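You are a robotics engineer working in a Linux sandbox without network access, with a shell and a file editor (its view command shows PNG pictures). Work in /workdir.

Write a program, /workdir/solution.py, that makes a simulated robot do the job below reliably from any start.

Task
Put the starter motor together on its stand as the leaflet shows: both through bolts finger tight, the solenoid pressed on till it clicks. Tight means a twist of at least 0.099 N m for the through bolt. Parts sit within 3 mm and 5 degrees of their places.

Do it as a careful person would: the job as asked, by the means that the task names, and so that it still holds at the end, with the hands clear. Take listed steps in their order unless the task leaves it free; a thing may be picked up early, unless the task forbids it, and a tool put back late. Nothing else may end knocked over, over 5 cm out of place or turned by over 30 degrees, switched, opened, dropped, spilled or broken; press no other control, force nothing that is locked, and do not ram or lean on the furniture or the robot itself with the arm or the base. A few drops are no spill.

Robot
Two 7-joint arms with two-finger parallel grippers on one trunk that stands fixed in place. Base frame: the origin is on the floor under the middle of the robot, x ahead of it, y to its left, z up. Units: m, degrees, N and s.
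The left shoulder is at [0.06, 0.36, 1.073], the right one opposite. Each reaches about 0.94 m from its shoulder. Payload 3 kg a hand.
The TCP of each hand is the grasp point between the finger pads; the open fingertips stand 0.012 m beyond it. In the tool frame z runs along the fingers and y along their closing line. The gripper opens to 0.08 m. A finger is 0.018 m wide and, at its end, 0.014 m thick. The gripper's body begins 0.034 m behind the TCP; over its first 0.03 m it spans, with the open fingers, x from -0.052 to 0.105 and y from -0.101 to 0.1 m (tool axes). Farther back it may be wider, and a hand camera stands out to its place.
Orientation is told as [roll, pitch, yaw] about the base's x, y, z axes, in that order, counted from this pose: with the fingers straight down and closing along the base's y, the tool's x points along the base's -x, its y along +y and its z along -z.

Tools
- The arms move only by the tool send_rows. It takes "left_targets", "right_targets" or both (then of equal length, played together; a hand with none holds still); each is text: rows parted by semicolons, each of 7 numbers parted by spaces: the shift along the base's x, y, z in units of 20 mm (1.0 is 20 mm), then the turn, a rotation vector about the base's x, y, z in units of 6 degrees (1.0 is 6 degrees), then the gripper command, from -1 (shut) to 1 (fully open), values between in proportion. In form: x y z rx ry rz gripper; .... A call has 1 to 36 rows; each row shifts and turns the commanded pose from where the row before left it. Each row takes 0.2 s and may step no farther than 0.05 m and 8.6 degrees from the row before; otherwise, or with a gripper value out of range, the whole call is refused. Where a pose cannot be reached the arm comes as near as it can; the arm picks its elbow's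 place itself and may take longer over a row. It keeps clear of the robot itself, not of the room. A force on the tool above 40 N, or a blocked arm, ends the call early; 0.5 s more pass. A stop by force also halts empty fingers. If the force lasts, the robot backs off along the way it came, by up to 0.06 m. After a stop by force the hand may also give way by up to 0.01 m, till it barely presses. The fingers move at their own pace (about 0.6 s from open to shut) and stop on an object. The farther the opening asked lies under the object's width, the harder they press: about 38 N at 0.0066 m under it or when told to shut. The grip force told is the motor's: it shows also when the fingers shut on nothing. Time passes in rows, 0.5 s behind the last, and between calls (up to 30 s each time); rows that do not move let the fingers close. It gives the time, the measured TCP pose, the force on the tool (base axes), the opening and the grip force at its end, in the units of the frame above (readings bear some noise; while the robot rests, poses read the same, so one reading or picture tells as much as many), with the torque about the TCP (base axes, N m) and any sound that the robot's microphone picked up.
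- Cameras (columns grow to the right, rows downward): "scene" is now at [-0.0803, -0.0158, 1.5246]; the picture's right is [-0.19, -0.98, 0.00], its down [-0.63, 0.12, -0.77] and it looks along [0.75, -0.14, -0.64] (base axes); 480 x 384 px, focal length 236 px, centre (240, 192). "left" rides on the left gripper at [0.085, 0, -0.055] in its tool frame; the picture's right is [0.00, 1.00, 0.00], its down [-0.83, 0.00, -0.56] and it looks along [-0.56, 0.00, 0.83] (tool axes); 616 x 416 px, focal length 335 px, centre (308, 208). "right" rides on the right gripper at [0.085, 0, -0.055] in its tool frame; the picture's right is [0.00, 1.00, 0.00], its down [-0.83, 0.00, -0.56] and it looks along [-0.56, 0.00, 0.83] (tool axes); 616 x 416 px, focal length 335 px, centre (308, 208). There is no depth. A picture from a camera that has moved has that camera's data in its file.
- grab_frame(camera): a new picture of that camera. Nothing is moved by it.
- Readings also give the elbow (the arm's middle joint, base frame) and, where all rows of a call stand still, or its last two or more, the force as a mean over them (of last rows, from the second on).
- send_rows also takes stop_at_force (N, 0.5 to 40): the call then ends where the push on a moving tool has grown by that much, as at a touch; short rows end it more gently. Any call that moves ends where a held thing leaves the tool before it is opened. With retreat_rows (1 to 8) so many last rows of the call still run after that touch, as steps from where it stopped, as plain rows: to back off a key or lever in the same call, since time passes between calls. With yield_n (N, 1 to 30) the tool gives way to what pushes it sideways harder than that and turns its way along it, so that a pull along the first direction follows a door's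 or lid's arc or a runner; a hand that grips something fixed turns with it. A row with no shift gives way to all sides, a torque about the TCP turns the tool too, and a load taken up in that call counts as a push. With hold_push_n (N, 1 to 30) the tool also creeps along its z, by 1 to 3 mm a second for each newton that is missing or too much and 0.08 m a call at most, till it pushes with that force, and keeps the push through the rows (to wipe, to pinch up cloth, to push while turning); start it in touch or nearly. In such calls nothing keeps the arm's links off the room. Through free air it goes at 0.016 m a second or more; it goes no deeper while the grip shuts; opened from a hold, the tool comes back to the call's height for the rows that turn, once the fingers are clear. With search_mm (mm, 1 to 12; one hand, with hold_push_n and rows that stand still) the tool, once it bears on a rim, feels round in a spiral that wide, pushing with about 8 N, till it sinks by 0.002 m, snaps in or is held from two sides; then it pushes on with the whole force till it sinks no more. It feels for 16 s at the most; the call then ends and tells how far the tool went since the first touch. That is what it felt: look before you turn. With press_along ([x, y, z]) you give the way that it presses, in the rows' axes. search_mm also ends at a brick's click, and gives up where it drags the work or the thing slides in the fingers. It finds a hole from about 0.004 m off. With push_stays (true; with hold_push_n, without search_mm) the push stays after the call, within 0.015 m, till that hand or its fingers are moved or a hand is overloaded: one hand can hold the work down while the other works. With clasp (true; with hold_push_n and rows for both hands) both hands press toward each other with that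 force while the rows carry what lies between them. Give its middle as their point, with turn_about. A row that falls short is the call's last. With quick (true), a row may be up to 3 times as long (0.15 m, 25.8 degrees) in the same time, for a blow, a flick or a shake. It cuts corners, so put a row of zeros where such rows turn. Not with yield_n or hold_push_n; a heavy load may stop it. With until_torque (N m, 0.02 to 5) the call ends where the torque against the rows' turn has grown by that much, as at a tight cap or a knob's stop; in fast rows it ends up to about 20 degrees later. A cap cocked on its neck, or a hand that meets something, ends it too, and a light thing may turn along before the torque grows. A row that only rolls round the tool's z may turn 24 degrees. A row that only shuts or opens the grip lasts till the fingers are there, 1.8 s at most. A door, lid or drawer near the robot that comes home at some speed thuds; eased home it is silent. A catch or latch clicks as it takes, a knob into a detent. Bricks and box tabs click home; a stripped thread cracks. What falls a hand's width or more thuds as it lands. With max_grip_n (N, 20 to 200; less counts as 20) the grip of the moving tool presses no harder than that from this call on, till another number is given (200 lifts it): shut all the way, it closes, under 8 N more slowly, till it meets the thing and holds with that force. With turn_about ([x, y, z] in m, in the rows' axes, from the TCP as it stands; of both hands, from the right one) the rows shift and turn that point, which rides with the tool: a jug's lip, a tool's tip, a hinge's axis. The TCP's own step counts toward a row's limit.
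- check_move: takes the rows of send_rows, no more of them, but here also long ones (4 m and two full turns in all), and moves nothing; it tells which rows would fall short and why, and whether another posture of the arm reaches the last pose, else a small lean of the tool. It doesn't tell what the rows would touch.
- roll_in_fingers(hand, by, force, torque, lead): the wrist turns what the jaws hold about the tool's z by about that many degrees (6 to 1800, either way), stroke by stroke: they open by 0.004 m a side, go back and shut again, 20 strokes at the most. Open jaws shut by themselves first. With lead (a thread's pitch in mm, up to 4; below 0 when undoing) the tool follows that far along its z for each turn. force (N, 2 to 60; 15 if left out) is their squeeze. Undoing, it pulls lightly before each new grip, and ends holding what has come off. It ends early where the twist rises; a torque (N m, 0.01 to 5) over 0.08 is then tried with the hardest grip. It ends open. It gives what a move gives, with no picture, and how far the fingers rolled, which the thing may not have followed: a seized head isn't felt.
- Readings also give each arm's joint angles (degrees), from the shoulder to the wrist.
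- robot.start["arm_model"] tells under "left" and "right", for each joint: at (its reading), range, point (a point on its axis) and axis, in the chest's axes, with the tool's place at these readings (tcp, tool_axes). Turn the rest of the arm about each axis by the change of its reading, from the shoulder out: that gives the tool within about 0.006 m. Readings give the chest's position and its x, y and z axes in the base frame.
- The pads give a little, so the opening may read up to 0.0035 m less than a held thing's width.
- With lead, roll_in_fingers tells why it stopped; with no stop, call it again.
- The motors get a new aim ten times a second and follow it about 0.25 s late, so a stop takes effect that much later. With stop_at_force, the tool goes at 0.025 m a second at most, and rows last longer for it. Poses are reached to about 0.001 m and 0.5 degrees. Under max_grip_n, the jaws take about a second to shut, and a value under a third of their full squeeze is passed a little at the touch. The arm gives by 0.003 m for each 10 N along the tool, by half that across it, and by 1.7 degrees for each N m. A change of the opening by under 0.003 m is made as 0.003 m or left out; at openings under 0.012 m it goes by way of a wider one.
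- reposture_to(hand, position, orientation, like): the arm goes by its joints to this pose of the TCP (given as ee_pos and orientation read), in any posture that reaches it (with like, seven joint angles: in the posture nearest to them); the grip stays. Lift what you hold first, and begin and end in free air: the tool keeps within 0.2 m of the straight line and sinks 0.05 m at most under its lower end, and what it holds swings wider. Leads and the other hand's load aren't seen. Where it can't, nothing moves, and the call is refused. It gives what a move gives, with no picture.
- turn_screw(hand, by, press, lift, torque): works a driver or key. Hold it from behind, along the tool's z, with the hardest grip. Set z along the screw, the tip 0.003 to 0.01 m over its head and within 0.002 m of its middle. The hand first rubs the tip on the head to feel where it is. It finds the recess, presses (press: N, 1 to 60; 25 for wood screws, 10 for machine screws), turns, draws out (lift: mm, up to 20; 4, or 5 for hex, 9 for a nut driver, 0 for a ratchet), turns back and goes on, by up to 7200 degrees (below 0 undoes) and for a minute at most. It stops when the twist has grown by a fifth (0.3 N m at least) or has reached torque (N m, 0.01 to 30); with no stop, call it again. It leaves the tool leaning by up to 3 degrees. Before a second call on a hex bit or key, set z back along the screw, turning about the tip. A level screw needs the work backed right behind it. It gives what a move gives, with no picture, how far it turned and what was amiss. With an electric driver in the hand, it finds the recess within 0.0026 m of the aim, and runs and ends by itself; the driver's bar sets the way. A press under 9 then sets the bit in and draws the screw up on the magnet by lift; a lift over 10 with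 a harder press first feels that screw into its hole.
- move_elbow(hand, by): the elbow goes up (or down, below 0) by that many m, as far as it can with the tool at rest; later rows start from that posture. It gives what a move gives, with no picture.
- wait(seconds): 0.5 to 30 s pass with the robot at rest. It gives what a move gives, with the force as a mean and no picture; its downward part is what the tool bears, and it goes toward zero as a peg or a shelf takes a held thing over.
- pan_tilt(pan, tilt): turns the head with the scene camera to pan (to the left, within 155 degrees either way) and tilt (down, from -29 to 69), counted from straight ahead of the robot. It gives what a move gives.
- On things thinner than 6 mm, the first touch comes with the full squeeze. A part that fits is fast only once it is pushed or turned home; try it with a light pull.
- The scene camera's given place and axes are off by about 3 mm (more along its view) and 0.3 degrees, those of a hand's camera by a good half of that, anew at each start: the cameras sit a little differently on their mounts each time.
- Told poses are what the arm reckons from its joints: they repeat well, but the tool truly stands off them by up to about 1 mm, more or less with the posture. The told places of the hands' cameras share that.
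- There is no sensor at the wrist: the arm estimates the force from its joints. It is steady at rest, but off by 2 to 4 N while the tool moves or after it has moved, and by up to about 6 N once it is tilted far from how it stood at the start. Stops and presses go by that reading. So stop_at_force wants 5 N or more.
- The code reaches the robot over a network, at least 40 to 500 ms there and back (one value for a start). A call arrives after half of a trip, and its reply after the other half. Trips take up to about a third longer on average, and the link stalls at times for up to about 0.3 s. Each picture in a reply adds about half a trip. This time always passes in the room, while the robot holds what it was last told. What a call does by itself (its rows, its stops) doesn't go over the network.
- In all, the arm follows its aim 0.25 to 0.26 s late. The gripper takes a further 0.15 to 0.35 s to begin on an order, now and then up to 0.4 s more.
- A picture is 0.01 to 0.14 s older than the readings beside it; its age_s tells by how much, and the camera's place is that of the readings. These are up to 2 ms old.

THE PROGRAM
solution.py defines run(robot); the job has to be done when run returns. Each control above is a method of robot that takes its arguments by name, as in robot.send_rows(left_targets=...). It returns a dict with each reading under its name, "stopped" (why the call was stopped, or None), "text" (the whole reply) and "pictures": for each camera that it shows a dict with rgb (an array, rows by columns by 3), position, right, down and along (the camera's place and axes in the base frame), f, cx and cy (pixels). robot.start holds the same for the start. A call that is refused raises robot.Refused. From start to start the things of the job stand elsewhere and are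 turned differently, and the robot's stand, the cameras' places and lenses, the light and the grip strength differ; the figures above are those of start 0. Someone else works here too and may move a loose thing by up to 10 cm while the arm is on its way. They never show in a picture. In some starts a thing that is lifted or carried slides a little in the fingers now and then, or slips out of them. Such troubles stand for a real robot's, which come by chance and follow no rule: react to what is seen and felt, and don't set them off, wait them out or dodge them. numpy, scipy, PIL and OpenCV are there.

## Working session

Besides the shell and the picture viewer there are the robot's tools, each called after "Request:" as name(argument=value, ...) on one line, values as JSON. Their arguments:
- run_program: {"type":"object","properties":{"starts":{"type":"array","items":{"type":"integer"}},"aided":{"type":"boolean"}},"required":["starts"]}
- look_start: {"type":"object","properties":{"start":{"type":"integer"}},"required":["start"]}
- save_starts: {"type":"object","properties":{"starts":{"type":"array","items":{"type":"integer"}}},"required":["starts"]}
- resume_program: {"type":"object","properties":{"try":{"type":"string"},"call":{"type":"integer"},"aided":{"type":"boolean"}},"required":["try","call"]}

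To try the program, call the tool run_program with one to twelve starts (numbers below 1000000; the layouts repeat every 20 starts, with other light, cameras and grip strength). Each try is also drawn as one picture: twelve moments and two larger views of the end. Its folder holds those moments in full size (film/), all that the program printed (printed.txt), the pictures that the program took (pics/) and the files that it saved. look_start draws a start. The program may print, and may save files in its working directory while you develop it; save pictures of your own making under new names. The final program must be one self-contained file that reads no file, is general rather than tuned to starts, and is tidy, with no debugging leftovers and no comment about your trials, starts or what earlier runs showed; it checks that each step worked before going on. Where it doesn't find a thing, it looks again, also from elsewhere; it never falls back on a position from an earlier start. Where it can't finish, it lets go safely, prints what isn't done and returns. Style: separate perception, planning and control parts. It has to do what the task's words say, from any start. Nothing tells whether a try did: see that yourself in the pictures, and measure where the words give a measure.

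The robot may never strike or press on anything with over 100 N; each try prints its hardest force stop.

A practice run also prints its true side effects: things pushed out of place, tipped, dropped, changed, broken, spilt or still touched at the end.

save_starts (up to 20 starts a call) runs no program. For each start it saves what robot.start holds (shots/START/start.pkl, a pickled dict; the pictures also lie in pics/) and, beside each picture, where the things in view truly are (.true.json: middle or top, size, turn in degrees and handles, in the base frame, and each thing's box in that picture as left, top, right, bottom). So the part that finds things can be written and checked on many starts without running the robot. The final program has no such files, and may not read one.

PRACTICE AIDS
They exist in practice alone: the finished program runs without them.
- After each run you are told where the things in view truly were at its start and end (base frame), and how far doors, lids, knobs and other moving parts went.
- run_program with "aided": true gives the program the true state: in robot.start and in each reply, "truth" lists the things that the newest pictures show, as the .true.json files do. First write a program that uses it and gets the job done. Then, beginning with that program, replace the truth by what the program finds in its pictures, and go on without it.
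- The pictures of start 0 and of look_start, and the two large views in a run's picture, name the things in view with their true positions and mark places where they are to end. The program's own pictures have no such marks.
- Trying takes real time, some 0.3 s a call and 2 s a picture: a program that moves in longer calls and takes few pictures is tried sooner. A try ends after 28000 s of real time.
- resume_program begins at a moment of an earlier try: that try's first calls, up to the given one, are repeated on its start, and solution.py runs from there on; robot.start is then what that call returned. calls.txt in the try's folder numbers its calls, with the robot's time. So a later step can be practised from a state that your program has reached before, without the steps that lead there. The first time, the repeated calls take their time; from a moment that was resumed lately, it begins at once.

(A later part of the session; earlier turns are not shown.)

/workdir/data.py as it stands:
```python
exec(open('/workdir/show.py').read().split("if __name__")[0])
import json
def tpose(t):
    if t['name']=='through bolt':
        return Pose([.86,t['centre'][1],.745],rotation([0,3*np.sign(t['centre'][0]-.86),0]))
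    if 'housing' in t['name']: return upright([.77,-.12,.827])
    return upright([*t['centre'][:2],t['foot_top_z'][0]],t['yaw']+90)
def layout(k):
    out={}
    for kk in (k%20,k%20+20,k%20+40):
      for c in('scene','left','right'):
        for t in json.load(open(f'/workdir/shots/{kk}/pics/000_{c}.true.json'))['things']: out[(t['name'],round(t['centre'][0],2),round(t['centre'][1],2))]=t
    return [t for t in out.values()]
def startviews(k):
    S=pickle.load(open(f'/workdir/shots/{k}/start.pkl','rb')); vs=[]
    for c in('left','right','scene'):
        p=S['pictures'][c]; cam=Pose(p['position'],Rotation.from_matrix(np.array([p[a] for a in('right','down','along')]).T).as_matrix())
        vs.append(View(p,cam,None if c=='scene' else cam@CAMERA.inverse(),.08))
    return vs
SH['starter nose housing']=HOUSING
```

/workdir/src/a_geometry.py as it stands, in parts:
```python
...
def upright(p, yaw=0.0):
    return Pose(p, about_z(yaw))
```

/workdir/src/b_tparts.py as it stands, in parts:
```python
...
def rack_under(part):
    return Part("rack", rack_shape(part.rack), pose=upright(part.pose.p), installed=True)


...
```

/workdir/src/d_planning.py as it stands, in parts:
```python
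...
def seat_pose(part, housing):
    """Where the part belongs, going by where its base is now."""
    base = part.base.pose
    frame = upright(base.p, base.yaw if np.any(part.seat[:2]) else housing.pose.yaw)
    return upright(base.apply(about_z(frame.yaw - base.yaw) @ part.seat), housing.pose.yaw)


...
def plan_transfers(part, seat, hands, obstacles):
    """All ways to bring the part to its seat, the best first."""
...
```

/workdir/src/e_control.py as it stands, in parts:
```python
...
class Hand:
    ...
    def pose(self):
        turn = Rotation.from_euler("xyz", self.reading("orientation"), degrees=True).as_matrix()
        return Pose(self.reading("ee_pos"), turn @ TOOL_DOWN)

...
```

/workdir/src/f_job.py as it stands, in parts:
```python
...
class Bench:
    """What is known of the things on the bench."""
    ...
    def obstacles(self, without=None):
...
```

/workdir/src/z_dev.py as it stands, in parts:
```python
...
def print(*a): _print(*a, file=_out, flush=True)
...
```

Request:
run_program(starts=[2,3,4], aided=true)

```text
start 2: the program ran to its end; ended at 988 s after 370 calls; force stops 0; side effects: none; picture: runs/017_start2/film.png
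truly, at the start (base frame, m): pinion drive middle [0.62, 0.037, 0.763], turned -72.0 degrees; ring gear middle [0.613, 0.123, 0.752], turned -111.0 degrees; planet carrier middle [0.86, 0.06, 0.79], turned -90.0 degrees; planet gear middle [0.677, -0.15, 0.746], turned -115.0 degrees; planet gear middle [0.583, -0.098, 0.746], turned -66.0 degrees; planet gear middle [0.634, -0.164, 0.746], turned -96.0 degrees; gear cover middle [0.741, 0.166, 0.749], turned -108.0 degrees; armature middle [0.86, 0.14, 0.798], turned -90.0 degrees; field yoke middle [0.763, -0.266, 0.774], turned -99.0 degrees; brush holder middle [0.752, 0.038, 0.748], turned -84.0 degrees; end cover middle [0.701, -0.43, 0.755], turned -93.0 degrees; solenoid plunger middle [0.86, -0.305, 0.77], turned -90.0 degrees; through bolt middle [0.857, -0.36, 0.812], turned -90.0 degrees; through bolt middle [0.863, -0.415, 0.812], turned -90.0 degrees; solenoid middle [0.62, -0.291, 0.777], turned -108.0 degrees; starter nose housing middle [0.77, -0.142, 0.79], turned -90.0 degrees
truly, at the end (base frame, m): ring gear middle [0.77, -0.121, 0.838], turned -110.0 degrees; gear cover middle [0.771, -0.12, 0.856], turned -130.0 degrees; armature middle [0.77, -0.12, 0.889], turned -113.0 degrees; field yoke middle [0.771, -0.12, 0.887], turned -128.0 degrees; brush holder middle [0.771, -0.12, 0.925], turned -88.0 degrees; end cover middle [0.771, -0.12, 0.939], turned -90.0 degrees; solenoid plunger middle [0.771, -0.179, 0.835], turned -22.0 degrees; through bolt middle [0.729, -0.121, 0.89], turned -102.0 degrees; through bolt middle [0.811, -0.12, 0.89], turned -94.0 degrees; solenoid middle [0.771, -0.178, 0.863], turned -89.0 degrees

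start 3: the program ran to its end; ended at 182 s after 85 calls; force stops 0; side effects: none; picture: runs/017_start3/film.png
truly, at the start (base frame, m): pinion drive middle [0.66, 0.031, 0.763], turned -83.0 degrees; ring gear middle [0.621, 0.163, 0.752], turned -79.0 degrees; planet carrier middle [0.86, 0.06, 0.79], turned -90.0 degrees; planet gear middle [0.658, -0.167, 0.746], turned -66.0 degrees; planet gear middle [0.714, -0.229, 0.746], turned -88.0 degrees; planet gear middle [0.576, -0.075, 0.746], turned -103.0 degrees; gear cover middle [0.727, 0.133, 0.749], turned -72.0 degrees; armature middle [0.86, 0.14, 0.798], turned -90.0 degrees; field yoke middle [0.732, -0.309, 0.774], turned -90.0 degrees; brush holder middle [0.76, 0.03, 0.748], turned -96.0 degrees; end cover middle [0.686, -0.412, 0.755], turned -67.0 degrees; solenoid plunger middle [0.86, -0.305, 0.77], turned -90.0 degrees; through bolt middle [0.857, -0.36, 0.812], turned -90.0 degrees; through bolt middle [0.863, -0.415, 0.812], turned -90.0 degrees; solenoid middle [0.649, -0.311, 0.777], turned -76.0 degrees; starter nose housing middle [0.77, -0.142, 0.79], turned -90.0 degrees
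truly, at the end (base frame, m): ring gear middle [0.77, -0.12, 0.838], turned -101.0 degrees; planet carrier middle [0.77, -0.12, 0.804], turned -90.0 degrees; planet gear middle [0.658, -0.167, 0.746], turned -66.0 degrees; planet gear middle [0.714, -0.229, 0.746], turned -88.0 degrees; gear cover middle [0.727, 0.133, 0.749], turned -72.0 degrees; armature middle [0.86, 0.14, 0.798], turned -90.0 degrees; field yoke middle [0.732, -0.309, 0.774], turned -90.0 degrees; brush holder middle [0.76, 0.03, 0.748], turned -96.0 degrees; end cover middle [0.686, -0.412, 0.755], turned -67.0 degrees; solenoid plunger middle [0.86, -0.305, 0.77], turned -90.0 degrees; through bolt middle [0.857, -0.36, 0.812], turned -90.0 degrees; through bolt middle [0.863, -0.415, 0.812], turned -90.0 degrees; solenoid middle [0.649, -0.311, 0.777], turned -76.0 degrees

start 4: the program ran to its end; ended at 1015 s after 364 calls; force stops 0; side effects: none; picture: runs/017_start4/film.png
truly, at the start (base frame, m): pinion drive middle [0.599, 0.058, 0.763], turned -74.0 degrees; ring gear middle [0.649, 0.142, 0.752], turned -92.0 degrees; planet carrier middle [0.86, 0.06, 0.79], turned -90.0 degrees; planet gear middle [0.614, -0.044, 0.746], turned -122.0 degrees; planet gear middle [0.667, -0.122, 0.746], turned -93.0 degrees; planet gear middle [0.628, -0.116, 0.746], turned -105.0 degrees; gear cover middle [0.763, 0.129, 0.749], turned -90.0 degrees; armature middle [0.86, 0.14, 0.798], turned -90.0 degrees; field yoke middle [0.744, -0.286, 0.774], turned -103.0 degrees; brush holder middle [0.703, 0.026, 0.748], turned -106.0 degrees; end cover middle [0.695, -0.424, 0.755], turned -69.0 degrees; solenoid plunger middle [0.86, -0.305, 0.77], turned -90.0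 degrees; through bolt middle [0.857, -0.36, 0.812], turned -90.0 degrees; through bolt middle [0.863, -0.415, 0.812], turned -90.0 degrees; solenoid middle [0.578, -0.276, 0.777], turned -98.0 degrees; starter nose housing middle [0.77, -0.142, 0.79], turned -90.0 degrees
truly, at the end (base frame, m): ring gear middle [0.771, -0.12, 0.838], turned -114.0 degrees; gear cover middle [0.771, -0.119, 0.856], turned -112.0 degrees; armature middle [0.771, -0.119, 0.889], turned -113.0 degrees; field yoke middle [0.772, -0.119, 0.887], turned -87.0 degrees; brush holder middle [0.771, -0.119, 0.925], turned 178.0 degrees; end cover middle [0.771, -0.119, 0.939], turned -90.0 degrees; solenoid plunger middle [0.771, -0.177, 0.835], turned -30.0 degrees; through bolt middle [0.729, -0.12, 0.89], turned -100.0 degrees; through bolt middle [0.811, -0.12, 0.89], turned -83.0 degrees; solenoid middle [0.77, -0.178, 0.863], turned -89.0 degrees
```

```bash
cd /workdir; for d in runs/017*; do echo $d; grep -E "END|SETBACK|trying|Stopped|assembled|Error|NOT|GONE|heard" $d/out.txt | cut -c1-200; done
```

```text
runs/017_start2
ring gear: something has been moved; trying again
SETBACK at call 49 [('left', array([ 500.9,  449.6, 1049.8]), 0.08), ('right', array([614.1, 124.1, 811.7]), 0.0798)]
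   TEXT ['heard: snap']
The starter motor is assembled.
END real 1625 calls 370 views 103
runs/017_start3
Stopped: no hand can bring the planet gear to its seat.
END real 182 calls 85 views 27
runs/017_start4
   TEXT ['heard: snap']
The starter motor is assembled.
END real 1682 calls 364 views 100
```

```bash
cd /workdir
grep -vE "^glide|SNAP|slid\?|found" runs/017_start2/out.txt | cut -c1-165 | sed 's/  */ /g' | sed -n 1,175p
```

```text
housing [ 772. -124. 780.] [ 6. 2. 36.] [ 770.4 -120.7 825.9] -0.12404485227600745 0.7768018245697021
housing [ 772. -124. 780.] [12. 2. 30.] [ 771. -120.7 825.2] -0.1605696863970982 0.7468394637107849
housing [ 772. -124. 780.] [ 6. -6. 36.] [ 782.9 -129.6 809.2] -0.1030908127838478 0.3809185028076172
housing [ 736. -100. 820.] [ 30. -20. 9.] [ 770. -120.6 826.5] -0.09904691388323866 0.7697054743766785
housing [ 736. -100. 820.] [ 24. -20. 18.] [ 769.7 -120.5 826.8] -0.08672321519428121 0.7631186246871948
housing [ 736. -100. 820.] [ 24. -12. 18.] [ 760.9 -114.1 836.6] -0.1797757897274593 0.42404645681381226
housing [ 784. -124. 740.] [-6. 2. 33.] [ 778.7 -122.1 770.8] 106.62605099914735 0.2904411554336548
housing [ 784. -124. 740.] [ 28. -30. 36.] [ 811.1 -153.7 777.2] -123.15504217307577 0.303427129983902
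housing [ 784. -124. 740.] [ 2. -2. 27.] [ 785.8 -125.9 766.2] -127.80478591560106 0.3129209578037262
===== pinion drive 15.7
thread [-0.3 -2.7 -0. ]
thread [-0.2 -0.1 -0. ]
thread [ 0.8 2.3 -0. ]
thread None
thread None
thread None
thread None
thread None
thread [-0.1 -0.3 0. ]
thread None
thread None
thread None
thread [-0.6 -5.3 -0. ]
thread [-4.9 -4. -0.2]
thread None
thread None
thread [-0.3 -2.7 -0. ]
thread [-0.2 -0.1 -0. ]
thread None
thread None
thread None
thread None
thread None
thread None
thread [-0.6 -5.3 -0. ]
thread [-4.9 -4. -0.2]
thread None
thread None
thread None
thread None
thread None
thread None
plan right 0.0 45.0 45 48
 fit 10 hover pinion drive moved [ 0.2 -0. 0.9] [-0. 0. -0.] sup 0.83/389 at [620.1 36.8 739.8] yaw -0.0
grip [ 0. -0. -0.3] 0.0255 31.9 [-1.2 -1.9 0.5]
 fit 11 held pinion drive moved [-0.3 -0.4 0.2] [-0.3 0.1 0. ] sup 0.87/408 at [ 769.9 -121.4 849.8] yaw -0.1
 fit 11 base nose housing moved [-0.1 0.4 1. ] [-0.1 0.1 0. ] sup 0.88/1200 at [ 770.4 -120.2 826.9] yaw -0.1
 fit 12 held pinion drive moved [-0. -0. 0.] [ 0. 0. -0.] sup 0.83/408 at [ 769.9 -120.9 835.2] yaw -0.1
 fit 13 held pinion drive moved [ 0. 0. -0.] [-0. -0. 0.] sup 0.84/408 at [ 771.2 -120.3 834.5] yaw -0.1
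 fit 14 held pinion drive moved [ 0. 0. -0.] [ 0. -0. -0.] sup 0.84/408 at [ 770.1 -119.9 834.8] yaw -0.1
down False [ 0.2 0.2 -0. ] [-2.4 -0.1 -0.6] 0.0255
 TRUTH pinion drive [0.771, -0.12, 0.816] [0.793, 0.839] yaw -72.0 tilt 0
 fit 15 seated pinion drive moved [ 0.3 -0.1 -0.4] [ 0.2 -0. -0. ] sup 0.76/237 at [ 770.6 -120.3 778.4] yaw -0.1
 TRUTH pinion drive [0.77, -0.12, 0.801] [0.778, 0.824] yaw -72.0 tilt 0
===== ring gear 96.6
plan right 0.0 37.5 15 29
 fit 17 hover ring gear moved [-7.9 8.4 -0. ] [-0. 0. 0.] sup 0.09/365 at [606.1 131.6 739. ] yaw 0.0
ring gear: something has been moved; trying again
SETBACK at call 49 [('left', array([ 500.9, 449.6, 1049.8]), 0.08), ('right', array([614.1, 124.1, 811.7]), 0.0798)]
 TRUTH ring gear [0.616, 0.217, 0.752] [0.74, 0.765] yaw -111.0 tilt 0
===== ring gear 109.6
plan right 12.0 45.0 45 40
 fit 25 hover ring gear moved [-0. 0. -0.2] [-0. 0. 0.] sup 0.92/361 at [616.3 217.1 739.8] yaw 0.0
grip [ 0.7 0.6 -0.7] 0.0593 32.1 [ 0.7 -1.1 0.1]
 fit 26 held ring gear moved [-0. -0.1 0.1] [-0.1 0.1 0. ] sup 0.92/343 at [ 769.4 -120.3 870.7] yaw -0.0
 fit 26 base nose housing moved [ 0.1 0. -0.3] [ 0. 0. -0.] sup 0.84/1343 at [ 770.5 -120.2 826.6] yaw -0.2
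 fit 27 held ring gear moved [-0. -0. 0.] [ 0. 0. -0.] sup 0.86/343 at [ 770.3 -119.8 834.1] yaw -0.0
down True [0.1 0.8 0.3] [-0.5 -0.9 1. ] 0.0593
 TRUTH ring gear [0.77, -0.119, 0.838] [0.826, 0.851] yaw -110.0 tilt 0
 fit 28 seated ring gear moved [0.2 0.7 0.5] [ 0. -0. 0.] sup 0.90/329 at [ 770.7 -119.5 826.1] yaw -0.0
 TRUTH ring gear [0.77, -0.119, 0.838] [0.826, 0.851] yaw -110.0 tilt 0
===== planet carrier 167.1
plan left 26.0 -37.5 -38 77
 fit 30 hover planet carrier moved [-1.1 0.1 1.1] [-0.2 -0. -0.5] sup 0.76/295 at [860.3 59.3 744.8] yaw -0.4
grip [ 0.3 0.1 -0.5] 0.0407 31.7 [ 1.1 1.3 -0.3]
 fit 31 held planet carrier moved [ 0.3 0.3 -0. ] [-0. 0.1 0.6] sup 0.68/407 at [ 771. -119.8 870.8] yaw -0.0
 fit 31 base ring gear moved [-0.4 0.2 0.6] [-0.1 -0.1 -0. ] sup 0.81/261 at [ 770.3 -119.3 826.6] yaw -0.0
 fit 32 held planet carrier moved [-0. 0. 0.] [0. 0. 0.1] sup 0.68/409 at [ 770.2 -119. 855. ] yaw -0.3
down False [ 0.1 -0.2 -0.2] [ 1.5 0.9 -1.5] 0.0407
 TRUTH planet carrier [0.77, -0.119, 0.826] [0.781, 0.872] yaw -90.0 tilt 0
 fit 33 seated planet carrier moved [-0.1 0.1 0.8] [-0.1 -0.1 -0.2] sup 0.58/106 at [ 770.3 -119.4 759.2] yaw -0.3
 TRUTH planet carrier [0.77, -0.119, 0.804] [0.759, 0.85] yaw -90.0 tilt 0
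===== planet gear 204.1
plan right 22.0 0.0 22 98
 fit 35 hover planet gear moved [ 0.2 -0.2 0.1] [-0. 0. -0.] sup 0.57/118 at [ 677.8 -150.3 739. ] yaw -0.0
grip [ 0.2 0.4 -0.6] 0.015 32.4 [ 0.3 -0.9 1.7]
 fit 36 held planet gear moved [-0. 0.2 0.7] [-0. 0. -0.] sup 0.62/106 at [ 784.8 -119.5 891.3] yaw 22.2
 fit 36 base planet carrier moved [-0.1 -0.5 0.1] [ 0. -0. -0.2] sup 0.73/115 at [ 770.2 -119.8 759.3] yaw -0.6
 fit 37 held planet gear moved [0. 0. 0.] [-0. -0.1 0. ] sup 0.69/104 at [ 784.8 -120.5 855.9] yaw 22.2
down False [-0.3 0. -0.1] [-0.5 -1.8 0.5] 0.0149
 TRUTH planet gear [0.783, -0.12, 0.852] [0.845, 0.858] yaw -93.0 tilt 0
 fit 38 seated planet gear moved [-1.1 0.1 0.5] [ 0.1 -0.1 0. ] sup 0.56/113 at [ 783.4 -119.9 836.7] yaw 22.2
 TRUTH planet gear [0.784, -0.12, 0.842] [0.836, 0.849] yaw -92.0 tilt 0
===== planet gear 235.8
plan right 6.0 37.5 -30 94
 fit 40 hover planet gear moved [0.4 0.8 0.1] [-0. 0. -0.] sup 0.64/104 at [ 634.2 -164. 739. ] yaw -0.0
grip [ 0.2 -0.4 -0.5] 0.0154 32.2 [-2.1 -1.1 -0.3]
 fit 41 held planet gear moved [-2. 0.8 2.1] [-0.2 -0.2 -0. ] sup 0.66/96 at [ 761. -106.3 892.2] yaw -67.4
 fit 41 base planet carrier moved [-1. 0.3 0.1] [-0. -0. -0.1] sup 0.65/70 at [ 769.3 -119.5 759.4] yaw -0.7
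 fit 42 held planet gear moved [ 0.1 -0.1 -0.1] [-0.1 -0.2 0. ] sup 0.70/95 at [ 762. -107. 856.3] yaw -67.9
down False [-0. 0.1 -0.6] [-2.4 -0.6 3.1] 0.0153
 TRUTH planet gear [0.763, -0.108, 0.851] [0.844, 0.857] yaw -163.0 tilt 1
 fit 43 seated planet gear moved [0.4 0.1 0. ] [ 0. -0. 0.] sup 0.68/57 at [ 762.7 -107. 836.4] yaw -67.4
 TRUTH planet gear [0.763, -0.107, 0.842] [0.836, 0.849] yaw -162.0 tilt 0
===== planet gear 263.7
plan right 17.0 30.0 45 84
 fit 45 hover planet gear moved [0.9 0.5 0.1] [-0. 0. 0.] sup 0.59/112 at [584.5 -97.4 739. ] yaw 0.0
grip [ 0.8 0.2 -0.7] 0.0153 32.0 [-0.7 -2.2 2. ]
 fit 46 held planet gear moved [0.1 0.1 0.9] [ 0. -0. -0.] sup 0.63/102 at [ 761.3 -132.3 890.9] yaw 14.8
 fit 46 base planet carrier moved [ 0.1 -0.9 -0.2] [-0. 0. -0.5] sup 0.75/35 at [ 769.4 -120.4 759.2] yaw -1.1
 fit 47 held planet gear moved [-0. -0.1 0. ] [ 0. -0.1 0. ] sup 0.64/102 at [ 761.8 -132.8 855.6] yaw 14.8
down False [ 0. 0.2 -0.7] [ 0.9 -0.3 -0.1] 0.0154
 TRUTH planet gear [0.784, -0.12, 0.843] [0.836, 0.849] yaw -93.0 tilt 0
 TRUTH planet gear [0.761, -0.133, 0.851] [0.845, 0.858] yaw -51.0 tilt 1
 TRUTH planet gear [0.763, -0.107, 0.843] [0.836, 0.849] yaw -162.0 tilt 0
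 fit 48 seated planet gear moved [ 0.1 0.3 -1.3] [ 0. 0. -0.] sup 0.41/46 at [ 762.1 -132.3 835. ] yaw 14.8
 TRUTH planet gear [0.784, -0.12, 0.843] [0.836, 0.849] yaw -93.0 tilt 0
 TRUTH planet gear [0.762, -0.132, 0.842] [0.836, 0.849] yaw -51.0 tilt 0
 TRUTH planet gear [0.763, -0.107, 0.842] [0.836, 0.849] yaw -162.0 tilt 0
===== gear cover 290.1
plan left 26.0 -15.0 -38 60
 fit 50 hover gear cover moved [-0.7 -0.3 1.8] [ 0. -0. -0.] sup 0.71/1036 at [741. 165.7 740.8] yaw -0.0
grip [-0.2 -0.2 -0.1] 0.0211 32.3 [ 0.8 1.9 -1.1]
 fit 51 held gear cover moved [-0. -0.3 -0.1] [ 0.1 0.1 -0. ] sup 0.58/741 at [ 770.2 -119.5 892.5] yaw -22.3
 fit 51 base ring gear moved [-0.4 -0.9 -0.2] [-0. -0. -0.] sup 0.64/225 at [ 769.9 -120.3 826.5] yaw -0.0
 fit 52 held gear cover moved [ 0.1 -0. 0. ] [-0. -0. 0.] sup 0.58/738 at [ 770.2 -120.4 856.6] yaw -22.3
down True [ 0.9 -0. -0.3] [-1.1 0.3 -0.7] 0.0211
 TRUTH gear cover [0.77, -0.12, 0.856] [0.846, 0.866] yaw -131.0 tilt 0
 fit 53 seated gear cover moved [-0.3 -0.2 -0.3] [-0.1 -0.2 0. ] sup 0.71/1023 at [ 769.5 -120.4 847.2] yaw -22.3
 TRUTH gear cover [0.769, -0.12, 0.856] [0.846, 0.866] yaw -131.0 tilt 0
===== armature 324.1
plan left 26.0 -15.0 -38 26
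 fit 55 hover armature moved [-0.2 -0.7 0.9] [0.5 0.6 0. ] sup 0.48/388 at [861.1 140.2 744.8] yaw 0.0
grip [ 0.5 -0.5 0.4] 0.0256 32.3 [ 1. -0.2 2.7]
 fit 56 held armature moved [-1.2 0.3 0.9] [-0.5 -0.2 0.2] sup 0.55/473 at [ 768.3 -119.2 886.1] yaw -22.5
 fit 56 base gear cover moved [-0.1 0.2 -0.2] [-0.1 -0. -0. ] sup 0.83/590 at [ 769.4 -120.2 847. ] yaw -22.3
 fit 57 held armature moved [-0.1 0.1 0.4] [-0.4 -0.7 0. ] sup 0.60/478 at [ 769.9 -120.5 870.3] yaw -22.5
down True [ 0.5 -0.1 0.1] [ 1.9 2. -1.8] 0.0255
 TRUTH armature [0.77, -0.12, 0.89] [0.836, 0.943] yaw -114.0 tilt 0
 fit 58 seated armature moved [0.4 0.1 0.3] [ 0.1 -0. 0. ] sup 0.60/389 at [ 769.9 -120. 837.6] yaw -22.5
 TRUTH armature [0.77, -0.12, 0.889] [0.836, 0.942] yaw -114.0 tilt 0
===== field yoke 355.5
plan right 0.0 52.5 22 28
 fit 60 hover field yoke moved [0.6 0.7 0.4] [-0. 0. 0.] sup 0.81/396 at [ 763.2 -266.3 739.3] yaw 0.0
grip [ 0.1 0.5 -0.3] 0.0596 32.3 [-0.8 -1.2 0.9]
 fit 61 held field yoke moved [-0.4 0.1 0.4] [-0. -0.1 -0.1] sup 0.85/521 at [ 769. -120.2 962.6] yaw -30.1
 fit 61 base gear cover moved [ 1.2 0.1 -0.1] [ 0. -0. 0.] sup 0.89/288 at [ 770.6 -120.1 846.9] yaw -22.3
 fit 62 held field yoke moved [ 0.1 0. -0. ] [ 0. -0. -0.] sup 0.81/521 at [ 770.4 -120.3 946.4] yaw -30.0
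down True [0.7 0.5 0.8] [-1.6 -2.4 -2.7] 0.0596
 TRUTH field yoke [0.771, -0.12, 0.888] [0.853, 0.922] yaw -129.0 tilt 0
 fit 63 seated field yoke moved [0.7 0.4 0.6] [-0. 0.2 0. ] sup 0.83/400 at [ 771.1 -119.7 852.8] yaw -30.1
 TRUTH field yoke [0.771, -0.119, 0.887] [0.853, 0.921] yaw -129.0 tilt 0
===== brush holder 393.0
plan right 6.0 52.5 45 65
 fit 65 hover brush holder moved [-0.2 0.3 0.7] [ 0. -0. -2.3] sup 0.83/526 at [752.7 38.3 739.7] yaw 5.1
grip [ 0.3 -0.6 -0.2] 0.0447 32.4 [-0.8 -0.5 1.6]
 fit 66 held brush holder moved [ 0.5 -0.2 -0. ] [ 0. 0.4 -0.9] sup 0.71/571 at [ 771.3 -119.4 962.8] yaw -3.3
 fit 66 base field yoke moved [-0.1 -0. -0.1] [-0. 0.1 0. ] sup 0.84/308 at [ 770.9 -119.7 852.7] yaw -30.1
 fit 67 held brush holder moved [-0. 0. -0.] [0.1 0. 0.1] sup 0.70/571 at [ 771.6 -119.9 947.5] yaw -0.5
down True [ 0.2 -0.1 -0. ] [-0.8 -1.3 0. ] 0.0447
 TRUTH brush holder [0.771, -0.12, 0.926] [0.917, 0.934] yaw -88.0 tilt 0
 fit 68 seated brush holder moved [ 0.1 -0.1 0.1] [ 0.2 -0. 0.3] sup 0.77/529 at [ 771.1 -119.8 917.2] yaw 0.1
 TRUTH brush holder [0.771, -0.12, 0.925] [0.917, 0.933] yaw -88.0 tilt 0
===== end cover 421.6
plan right 0.0 7.5 11 15
 fit 70 hover end cover moved [ 0.5 0.3 -0. ] [-0. 0. -0.1] sup 0.87/599 at [ 701.6 -430.1 738.8] yaw -3.4
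grip [ 0.5 0.4 -1.1] 0.021 32.3 [-2.4 -3.6 1.1]
 fit 71 held end cover moved [-0.2 0.2 0.1] [-0.3 0.2 -0. ] sup 0.65/650 at [ 770.6 -119.6 969.7] yaw -0.3
 fit 71 base brush holder moved [-0. -0.4 -0.2] [ 0. 0. -0.6] sup 0.82/219 at [ 771.1 -120.2 917. ] yaw -0.5
 fit 72 held end cover moved [ 0. 0. -0.] [-0. -0. -0.] sup 0.66/650 at [ 771. -119.4 945.7] yaw -0.3
 fit 73 held end cover moved [-0. -0. 0.] [-0. 0. 0.] sup 0.63/649 at [ 771.8 -120.3 946.2] yaw -0.3
down True [ 0.5 0.3 -0.7] [-3. -2.2 4.1] 0.021
 TRUTH end cover [0.771, -0.12, 0.939] [0.924, 0.954] yaw -90.0 tilt 0
 fit 74 seated end cover moved [-0.3 0.1 -0.9] [-0.1 0.1 -0.2] sup 0.83/606 at [ 770.8 -120.1 923.1] yaw -0.4
 TRUTH end cover [0.77, -0.12, 0.939] [0.924, 0.954] yaw -90.0 tilt 0
```

```bash
cd /workdir; sed -n '/===== through bolt/,$p' runs/017_start2/out.txt | grep -vE "^glide|slid\?|found|TEXT..'fingers" | cut -c1-150 | sed 's/  */ /g'; echo; grep -h "slid?" runs/017*/out.txt | awk '$3-$2>0.02' ; grep -E "brush" runs/017_start4/out.txt | cut -c1-150
```

```text
===== through bolt 452.1
plan right 12.0 0.0 15 27
thread [0. 0.4 0. ]
 fit 76 hover through bolt moved [0.2 0.8 0.2] [0.3 0.4 0.7] sup 0.75/151 at [ 860.1 -414.8 744.5] yaw -0.2
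grip [ 0.1 -0.1 -0.1] 0.0121 31.4 [-1.7 -0.7 0.6]
thread [ 0. -0.1 0. ]
thread [ 1.1 -4.4 0. ]
thread [ 1.6 -6.7 0. ]
thread [ 0.1 -0.5 0. ]
 fit 77 held through bolt moved [-1.4 -0.9 0.9] [-0.3 -0.2 -0.4] sup 0.80/174 at [ 810.5 -121.4 967.6] yaw 14.3
 fit 77 base end cover moved [-0. 0. -0.1] [-0. 0. -0.1] sup 0.84/199 at [ 770.8 -120.1 923. ] yaw -0.5
thread [ 0. -0.1 0. ]
thread [ 0. -0. -0.]
thread [ 0.7 -2.8 0. ]
thread [-0.6 2.6 -0. ]
 fit 78 held through bolt moved [ 0. -0. 0.] [ 0.1 -0.1 -0.4] sup 0.82/174 at [ 812. -120.8 951.2] yaw 14.0
down False [-0.2 -0.2 0.9] [-0.4 -1.2 0. ] 0.0122
 TRUTH through bolt [0.811, -0.121, 0.897] [0.829, 0.964] yaw -75.0 tilt 0
 fit 79 seated through bolt moved [-0.1 0. 1.6] [-0. 0.1 0.3] sup 0.81/119 at [ 811.4 -120.5 828.5] yaw 14.7
 TRUTH through bolt [0.811, -0.12, 0.896] [0.828, 0.963] yaw -75.0 tilt 0
SNAP at call 267 real 505
===== through bolt 485.2
plan right 0.0 0.0 0 15
thread [0. 0.1 0. ]
 fit 81 hover through bolt moved [-0.2 0.6 0.3] [ 0.1 0.1 -0.7] sup 0.77/132 at [ 860.3 -360.2 744.5] yaw -0.3
grip [ 0.5 0.4 -0.4] 0.0121 31.8 [-1.4 -3.9 2.1]
thread [-0. -0.4 -0. ]
thread [0.1 4.5 0. ]
thread [-0. -0.2 -0. ]
thread [0.3 7.3 0.1]
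 fit 82 held through bolt moved [ 1.2 0.3 -0.4] [-0.2 -0.4 0.7] sup 0.74/142 at [ 730.7 -119.3 966.6] yaw 0.5
 fit 82 base end cover moved [ 0.6 -0.1 0. ] [ 0. 0. -0.2] sup 0.83/250 at [ 771.3 -120.2 923. ] yaw -0.7
thread [-0. -0.1 0. ]
thread [-0. -0.1 0. ]
thread [0.1 2.4 0. ]
thread [-0.1 -3.4 0. ]
 fit 83 held through bolt moved [-0.3 -0.3 0.4] [-0.1 -0.1 -0.6] sup 0.66/142 at [ 729.7 -119.7 951.2] yaw -0.2
down False [0.1 0. 1.7] [-2. -1.1 2.1] 0.0121
 TRUTH through bolt [0.729, -0.119, 0.899] [0.831, 0.966] yaw -90.0 tilt 0
 TRUTH through bolt [0.811, -0.12, 0.896] [0.828, 0.963] yaw -75.0 tilt 0
 fit 84 seated through bolt moved [-0.7 -0.5 1.4] [-0.1 0.1 -0.1] sup 0.74/111 at [ 729.3 -120.3 828.4] yaw 0.3
 TRUTH through bolt [0.729, -0.12, 0.896] [0.828, 0.963] yaw -90.0 tilt 0
 TRUTH through bolt [0.811, -0.12, 0.896] [0.828, 0.963] yaw -75.0 tilt 0
SNAP at call 284 real 542
 fit 85 base end cover moved [-0.2 0.1 0.2] [-0. 0. -0.1] sup 0.80/488 at [ 771.1 -120.1 923.2] yaw -0.8
 fit 85 head through bolt moved [0.1 0.3 5.6] [ 0.1 0.1 15.1] sup 0.82/118 at [ 811.8 -120.2 827.7] yaw 14.9
rolled 900.0 None 585.0 {'fingers rolled': 900.0}
drift [-0.1 0.4 -1.7]
 TRUTH end cover [0.771, -0.12, 0.939] [0.924, 0.954] yaw -90.0 tilt 0
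 TRUTH through bolt [0.729, -0.12, 0.896] [0.828, 0.963] yaw -90.0 tilt 0
 TRUTH through bolt [0.811, -0.12, 0.893] [0.826, 0.961] yaw 107.0 tilt 0
 fit 86 base end cover moved [ 0.3 -0.3 -0.1] [-0. 0.1 0.1] sup 0.77/418 at [ 771.3 -120.4 923.1] yaw -0.6
 fit 86 head through bolt moved [-0.3 -0.3 6. ] [-0. 0. 0.4] sup 0.74/122 at [ 729.7 -120.5 828.1] yaw 0.2
rolled 900.0 None 653.1 {'fingers rolled': 900.0}
drift [-0.4 -0.2 -2.8]
 TRUTH end cover [0.771, -0.12, 0.939] [0.924, 0.954] yaw -90.0 tilt 0
 TRUTH through bolt [0.729, -0.12, 0.893] [0.826, 0.961] yaw 110.0 tilt 0
 TRUTH through bolt [0.811, -0.12, 0.893] [0.826, 0.961] yaw 107.0 tilt 0
 fit 87 base end cover moved [ 0.2 0.2 -0. ] [-0.1 0.1 0.1] sup 0.80/451 at [ 771.5 -120.2 923.1] yaw -0.5
 fit 87 head through bolt moved [-0.3 0.4 3.8] [-0. 0. 15.9] sup 0.82/118 at [ 811.8 -120.4 825.6] yaw 15.8
rolled 900.0 None 721.8 {'fingers rolled': 900.0}
drift [ 0. 0. -1.3]
 TRUTH end cover [0.771, -0.12, 0.939] [0.924, 0.954] yaw -90.0 tilt 0
 TRUTH through bolt [0.729, -0.12, 0.893] [0.826, 0.961] yaw 110.0 tilt 0
 TRUTH through bolt [0.811, -0.12, 0.891] [0.823, 0.958] yaw -73.0 tilt 0
 fit 88 base end cover moved [-0.1 -0. -0.1] [-0. 0. 0.] sup 0.75/404 at [ 771.4 -120.3 923. ] yaw -0.5
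 fit 88 head through bolt moved [-0.6 -0.4 4.2] [-0.1 0. 18.3] sup 0.84/118 at [ 729.4 -120.6 826.3] yaw 18.1
rolled 900.0 None 790.2 {'fingers rolled': 900.0}
drift [ 0.5 1. -2.9]
 TRUTH end cover [0.771, -0.12, 0.939] [0.924, 0.954] yaw -90.0 tilt 0
 TRUTH through bolt [0.729, -0.12, 0.891] [0.823, 0.958] yaw -71.0 tilt 0
 TRUTH through bolt [0.811, -0.12, 0.891] [0.823, 0.958] yaw -73.0 tilt 0
 fit 89 base end cover moved [-0.1 -0.2 0.2] [-0. -0. 0.1] sup 0.82/476 at [ 771.4 -120.5 923.2] yaw -0.4
 fit 89 head through bolt moved [-0.2 0.5 1.3] [ 0. -0. 16.7] sup 0.78/118 at [ 811.8 -120.5 823.2] yaw 16.6
rolled 243.7058627788764 None 817.1 {'fingers rolled': 244.0}
drift [ 0.2 -0.1 -1.4]
 TRUTH end cover [0.771, -0.12, 0.939] [0.924, 0.954] yaw -90.0 tilt 0
 TRUTH through bolt [0.73, -0.12, 0.891] [0.823, 0.958] yaw -71.0 tilt 0
 TRUTH through bolt [0.812, -0.12, 0.89] [0.823, 0.958] yaw 43.0 tilt 0
 fit 90 base end cover moved [-0.2 -0.3 0.2] [-0. 0. 0.] sup 0.79/389 at [ 771.2 -120.8 923.4] yaw -0.4
 fit 90 head through bolt moved [-0.6 -0.4 1.6] [-0.1 -0. 17.5] sup 0.73/118 at [ 729.3 -121.3 824.1] yaw 17.4
rolled 358.4207283396508 None 854.5 {'fingers rolled': 358.0}
drift [ 0.3 0.4 -0.5]
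 TRUTH end cover [0.771, -0.12, 0.94] [0.924, 0.955] yaw -90.0 tilt 0
 TRUTH through bolt [0.729, -0.121, 0.89] [0.822, 0.957] yaw -69.0 tilt 0
 TRUTH through bolt [0.811, -0.12, 0.89] [0.823, 0.958] yaw 44.0 tilt 0
 fit 91 base end cover moved [-0.3 0.2 -0.2] [ 0. -0.1 0. ] sup 0.80/517 at [ 770.9 -120.6 923.2] yaw -0.3
 fit 91 head through bolt moved [-0.6 0.5 1.1] [ 0. 0.1 13.8] sup 0.86/122 at [ 810.8 -120.5 823.1] yaw 13.6
rolled 188.99498527581946 the twist at the wrist rose to the torque asked for 888.7 {'fingers rolled': 160.0}
drift [ 0.7 0. -0. ]
 TRUTH end cover [0.771, -0.12, 0.939] [0.924, 0.954] yaw -90.0 tilt 0
 TRUTH through bolt [0.729, -0.121, 0.89] [0.822, 0.957] yaw -68.0 tilt 0
 TRUTH through bolt [0.811, -0.12, 0.89] [0.822, 0.957] yaw -94.0 tilt 0
 fit 92 base end cover moved [ 0.4 -0.3 -0.1] [-0. 0.1 0. ] sup 0.79/387 at [ 771.3 -120.9 923.1] yaw -0.3
 fit 92 head through bolt moved [-0.2 -0.1 0.3] [-0.1 0.1 23.1] sup 0.77/122 at [ 729.6 -121.2 822.5] yaw 22.9
rolled 180.0 the twist at the wrist rose to the torque asked for 911.6 {'fingers rolled': 27.0}
drift [-0.4 -0.3 0.2]
 TRUTH end cover [0.771, -0.12, 0.939] [0.924, 0.954] yaw -90.0 tilt 0
 TRUTH through bolt [0.729, -0.121, 0.89] [0.822, 0.957] yaw -102.0 tilt 0
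 TRUTH through bolt [0.811, -0.12, 0.89] [0.822, 0.957] yaw -94.0 tilt 0
SNAP at call 332 real 1520
===== solenoid plunger 913.2
plan right 38.0 15.0 82 102
 fit 94 hover solenoid plunger moved [0.6 1. 0.5] [0.1 0. 0. ] sup 0.64/185 at [ 862.1 -304.9 744.4] yaw 0.0
grip [-0.6 -0.1 0.2] 0.0192 32.2 [-1. -1.1 -1.5]
 fit 95 held solenoid plunger moved [-0.2 -1.3 1.1] [-2.8 0.3 0.1] sup 0.74/170 at [ 769.9 -180.1 856. ] yaw 67.6
 fit 95 base nose housing moved [0.5 0. 0.7] [ 0. -0.1 0.4] sup 0.80/810 at [ 771. -120.2 827.3] yaw 0.2
 fit 96 held solenoid plunger moved [0.1 0.3 0. ] [ 0.6 -0.2 -0. ] sup 0.67/169 at [ 770.9 -177.7 836.2] yaw 67.6
down True [0.2 0.1 0.3] [-0.4 0.1 -0.1] 0.0192
 TRUTH solenoid plunger [0.771, -0.179, 0.835] [0.81, 0.86] yaw -22.0 tilt 1
 fit 97 seated solenoid plunger moved [-0.2 -0.1 -0. ] [-0.1 0.1 0. ] sup 0.77/154 at [ 771. -178.4 810.3] yaw 67.6
 TRUTH solenoid plunger [0.771, -0.179, 0.835] [0.81, 0.86] yaw -22.0 tilt 0
SNAP at call 349 real 1555
===== solenoid 942.2
plan right 38.0 67.5 86 95
 fit 99 hover solenoid moved [-0.2 -0.2 0.3] [-0. 0. -0.7] sup 0.67/557 at [ 620. -291.7 739.4] yaw -18.9
grip [ 0.6 -0.2 -0.8] 0.0435 31.5 [ 1.6 -0.9 0.5]
 fit 100 held solenoid moved [ 0.6 0.2 -0. ] [ 0.4 -0. 0.4] sup 0.76/505 at [ 771.8 -178.2 883. ] yaw -0.3
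 fit 100 base nose housing moved [-0.2 -0.4 -0.3] [-0. 0. -0.] sup 0.85/537 at [ 770.8 -120.5 827. ] yaw 0.2
 fit 101 held solenoid moved [0.1 0.1 0. ] [ 0.1 -0.2 0.4] sup 0.72/502 at [ 771.2 -178.7 866.6] yaw 0.6
down True [ 0.6 -0.1 0.5] [-2.4 -0.1 -3.3] 0.0435
 TRUTH solenoid [0.771, -0.178, 0.864] [0.827, 0.901] yaw -89.0 tilt 0
 TEXT ['heard: snap']
 fit 102 seated solenoid moved [ 0.3 -0.7 -0.6] [-0.1 -0. 0.2] sup 0.67/545 at [ 771.3 -179.3 825.6] yaw 0.4
 TRUTH solenoid [0.771, -0.178, 0.863] [0.826, 0.9] yaw -89.0 tilt 0
The starter motor is assembled.
END real 1625 calls 370 views 103

   slid? 0.46 0.66 [-2.   1.3  1.6] [-0.  -0.2  0. ]
   slid? 0.55 0.59 [-0.8  0.6  0.5] [-0.6 -0.9 -0.2]
   slid? 0.6 0.62 [-0.3  0.2  0.1] [-0.3 -0.3 -0. ]
   slid? 0.66 0.71 [-0.9  0.2  0.7] [-0.1 -0.3  1.1]
   slid? 0.64 0.74 [-0.   0.2 -0.1] [-2.4  0.4  0.1]
   slid? 0.73 0.75 [ 0.2 -0.2 -0. ] [-0.  -0.  -0.1]
   slid? 0.54 0.57 [-0.5 -0.   0.4] [-0.  -0.1 -0. ]
   slid? 0.65 0.69 [-1.1  1.1  0.6] [1.5 1.6 0.1]
   slid? 0.66 0.68 [ 0.9 -0.7 -0.3] [0.1 0.  0. ]
   slid? 0.66 0.72 [ 0.5 -0.4 -0.1] [0.2 0.2 0. ]
   slid? 0.54 0.59 [-0.8  0.5  0.1] [-0.3 -0.5 -0.1]
   slid? 0.72 0.79 [ 1.5  0.1 -0.7] [ 0.   0.4 -1.7]
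   slid? 0.65 0.71 [ 0.   0.3 -0.1] [-1.8  0.3  0.1]
   slid? 0.63 0.68 [-0.1  0.3 -0.2] [-2.5  0.2  0.1]
  found brush holder (array([702.8,  25.8, 739. ]), 0, 0.85)
===== brush holder 387.6
  fit 60 hover brush holder moved [-0.6  0.7  0.4] [0.  0.  0.2] sup 0.80/550 at [702.1  26.5 739.4] yaw -16.3
  fit 61 held brush holder moved [0.2 0.3 0.1] [ 0.3 -0.3  1.6] sup 0.68/599 at [ 770.4 -118.9  962. ] yaw -88.3
  fit 62 held brush holder moved [-0.  0.  0.] [ 0.1 -0.   0. ] sup 0.68/601 at [ 770.6 -119.4  946.6] yaw -90.0
  TRUTH brush holder [0.771, -0.119, 0.926] [0.917, 0.934] yaw 178.0 tilt 0
  fit 63 seated brush holder moved [-0.  -0.6 -0.1] [ 0.1  0.2 -0.2] sup 0.78/550 at [ 770.8 -120.1  916.5] yaw -90.5
  TRUTH brush holder [0.771, -0.12, 0.925] [0.917, 0.933] yaw 178.0 tilt 0
  fit 66 base brush holder moved [-0.1  0.4 -0.2] [0.  0.  0.1] sup 0.76/215 at [ 770.7 -119.6  916.4] yaw -90.4
```

```bash
cd /workdir; cat > t2.py <<'EOF'
exec(open('data.py').read())
exec(open('src/f_job.py').read())
import time
class H:
    def __init__(s,side): s.side=side; s.shoulder=np.array([.06,.36 if side=='left' else -.36,1.073])
hands=[H('left'),H('right')]
def bench_for(k):
    T=layout(k); b=Bench(); b.housing.pose=upright([.77,-.12,.827])
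    for p in b.parts:
        c=[t for t in T if t['name']==p.name]
        if not c: print('no',p.name); p.pose=upright([.5,.5,.74]); continue
        t=c[0]; T.remove(t); p.pose=tpose(t)
        if p.rack: b.racks.append(rack_under(p))
    return b
if __name__=='__main__':
  for k in map(int,sys.argv[1:]):
    b=bench_for(k); out=[]; t0=time.time()
    for p in b.parts:
        seat=seat_pose(p,b.housing); pl=plan_transfers(p,seat,hands,b.obstacles(p))
        out.append('%s:%s'%(p.name[:5],'%s%d/%d'%(pl[0].hand.side[0],pl[0].lean,pl[0].cost) if pl else 'NONE'+str(p.pose.p[:2])))
        p.pose=seat; p.installed=True
    print(k,'%.0fs'%(time.time()-t0),' '.join(out))
EOF
python3 t2.py 0 1 2 3 4 5 6 7 8 9 & python3 t2.py 10 11 12 13 14 15 16 17 18 19; wait
```

```text
0 13s pinio:r0/47 ring :r0/28 plane:l26/76 plane:r0/67 plane:l22/89 plane:r17/86 gear :l26/59 armat:l26/26 field:r0/18 brush:r12/63 end c:r0/15 throu:r12/26 throu:r12/22 solen:r38/100 solen:r38/99
1 12s pinio:r0/47 ring :r0/28 plane:l26/76 plane:r38/208 plane:l17/99 plane:r17/87 gear :l26/59 armat:l26/26 field:r0/12 brush:l26/78 end c:r0/13 throu:r12/26 throu:r12/22 solen:r38/100 solen:r38/106
2 15s pinio:r0/48 ring :r0/28 plane:l26/76 plane:r17/97 plane:l22/82 plane:r17/93 gear :l26/59 armat:l26/26 field:r0/28 brush:r6/64 end c:r0/14 throu:r12/26 throu:r12/22 solen:r38/100 solen:r38/91
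3 13s pinio:r0/47 ring :r0/29 plane:l26/76 plane:r6/72 plane:NONE[ 0.714 -0.229] plane:r17/86 gear :r17/53 armat:l26/26 field:r0/13 brush:r6/76 end c:r0/32 throu:r12/26 throu:r12/22 solen:r38/100 solen:r38/105
4 13s pinio:r0/47 ring :r0/28 plane:l26/76 plane:r0/61 plane:l22/94 plane:r17/87 gear :l26/59 armat:l26/26 field:r0/15 brush:r0/53 end c:r0/17 throu:r12/26 throu:r12/22 solen:r38/100 solen:r38/94
5 12s pinio:r0/48 ring :r0/28 plane:l26/76 plane:r0/60 plane:l22/82 plane:r38/193 gear :l26/59 armat:l26/26 field:r0/15 brush:l26/87 end c:r0/26 throu:r12/26 throu:r12/22 solen:r38/100 solen:r38/93
6 12s pinio:r0/47 ring :r12/40 plane:l26/76 plane:r0/58 plane:l22/82 plane:r17/86 gear :l26/59 armat:l26/26 field:r0/16 brush:r12/56 end c:r0/17 throu:r12/26 throu:r12/22 solen:r38/100 solen:r38/91
7 12s pinio:r0/49 ring :r0/28 plane:l26/76 plane:r17/82 plane:r17/93 plane:r17/86 gear :l26/59 armat:l26/26 field:r0/18 brush:r0/80 end c:r0/14 throu:r12/26 throu:r12/22 solen:r38/100 solen:r38/87
8 13s pinio:r6/55 ring :r0/28 plane:l26/76 plane:r0/75 plane:l22/82 plane:r12/98 gear :l26/59 armat:l26/26 field:r0/13 brush:r22/67 end c:r0/15 throu:r12/26 throu:r12/22 solen:r38/100 solen:r38/102
9 14s pinio:r0/48 ring :r0/28 plane:l26/76 plane:r30/109 plane:l22/82 plane:r17/86 gear :r26/58 armat:l26/26 field:r0/29 brush:l26/77 end c:r0/15 throu:r12/26 throu:r12/22 solen:r38/100 solen:r38/94
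10 12s pinio:r0/47 ring :r0/35 plane:l26/76 plane:r17/189 plane:l22/83 plane:r26/110 gear :l26/59 armat:l26/26 field:r0/23 brush:l30/113 end c:r0/21 throu:r12/26 throu:r12/22 solen:r38/100 solen:r38/95
11 12s pinio:r0/49 ring :r0/28 plane:l26/76 plane:r0/60 plane:r17/167 plane:r12/112 gear :l26/59 armat:l26/26 field:r0/17 brush:r0/62 end c:r0/19 throu:r12/26 throu:r12/22 solen:r38/100 solen:r38/86
12 19s pinio:r0/47 ring :r0/28 plane:l26/76 plane:r0/62 plane:r6/117 plane:r17/97 gear :r0/35 armat:l26/26 field:r0/27 brush:r0/63 end c:r0/35 throu:r12/26 throu:r12/22 solen:r38/100 solen:r38/84
13 13s pinio:r0/48 ring :r0/28 plane:l26/76 plane:r30/108 plane:l22/82 plane:r17/241 gear :l26/59 armat:l26/26 field:r0/18 brush:r6/78 end c:r0/14 throu:r12/26 throu:r12/22 solen:r38/100 solen:r38/102
14 13s pinio:r0/47 ring :r0/28 plane:l26/76 plane:r6/75 plane:l22/82 plane:r17/93 gear :l26/59 armat:l26/26 field:r0/13 brush:r0/50 end c:r0/13 throu:r12/26 throu:r12/22 solen:r38/100 solen:r38/87
15 14s pinio:r0/48 ring :r0/28 plane:l26/76 plane:r0/62 plane:l22/82 plane:r17/99 gear :l26/59 armat:l26/26 field:r0/13 brush:l26/80 end c:r0/22 throu:r12/26 throu:r12/22 solen:r38/100 solen:r38/90
16 10s pinio:r0/47 ring :r0/30 plane:l26/76 plane:r0/69 plane:r26/108 plane:r26/119 gear :l26/59 armat:l26/26 field:r0/29 brush:r12/58 end c:r0/14 throu:r12/26 throu:r12/22 solen:r38/100 solen:r38/166
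17 12s pinio:r0/47 ring :r0/28 plane:l26/76 plane:r0/60 plane:l22/82 plane:r0/198 gear :l26/59 armat:l26/26 field:r0/13 brush:r12/62 end c:r0/14 throu:r12/26 throu:r12/22 solen:r38/100 solen:r38/87
18 13s pinio:r0/47 ring :r0/28 plane:l26/76 plane:r0/60 plane:l22/85 plane:r6/118 gear :l26/59 armat:l26/26 field:r0/21 brush:l26/89 end c:r0/13 throu:r12/26 throu:r12/22 solen:r38/100 solen:r38/98
19 14s pinio:r0/47 ring :r0/28 plane:l26/76 plane:r17/104 plane:l22/82 plane:r17/95 gear :l26/59 armat:l26/26 field:r0/13 brush:r0/77 end c:r0/19 throu:r12/26 throu:r12/22 solen:r38/100 solen:r38/99
```

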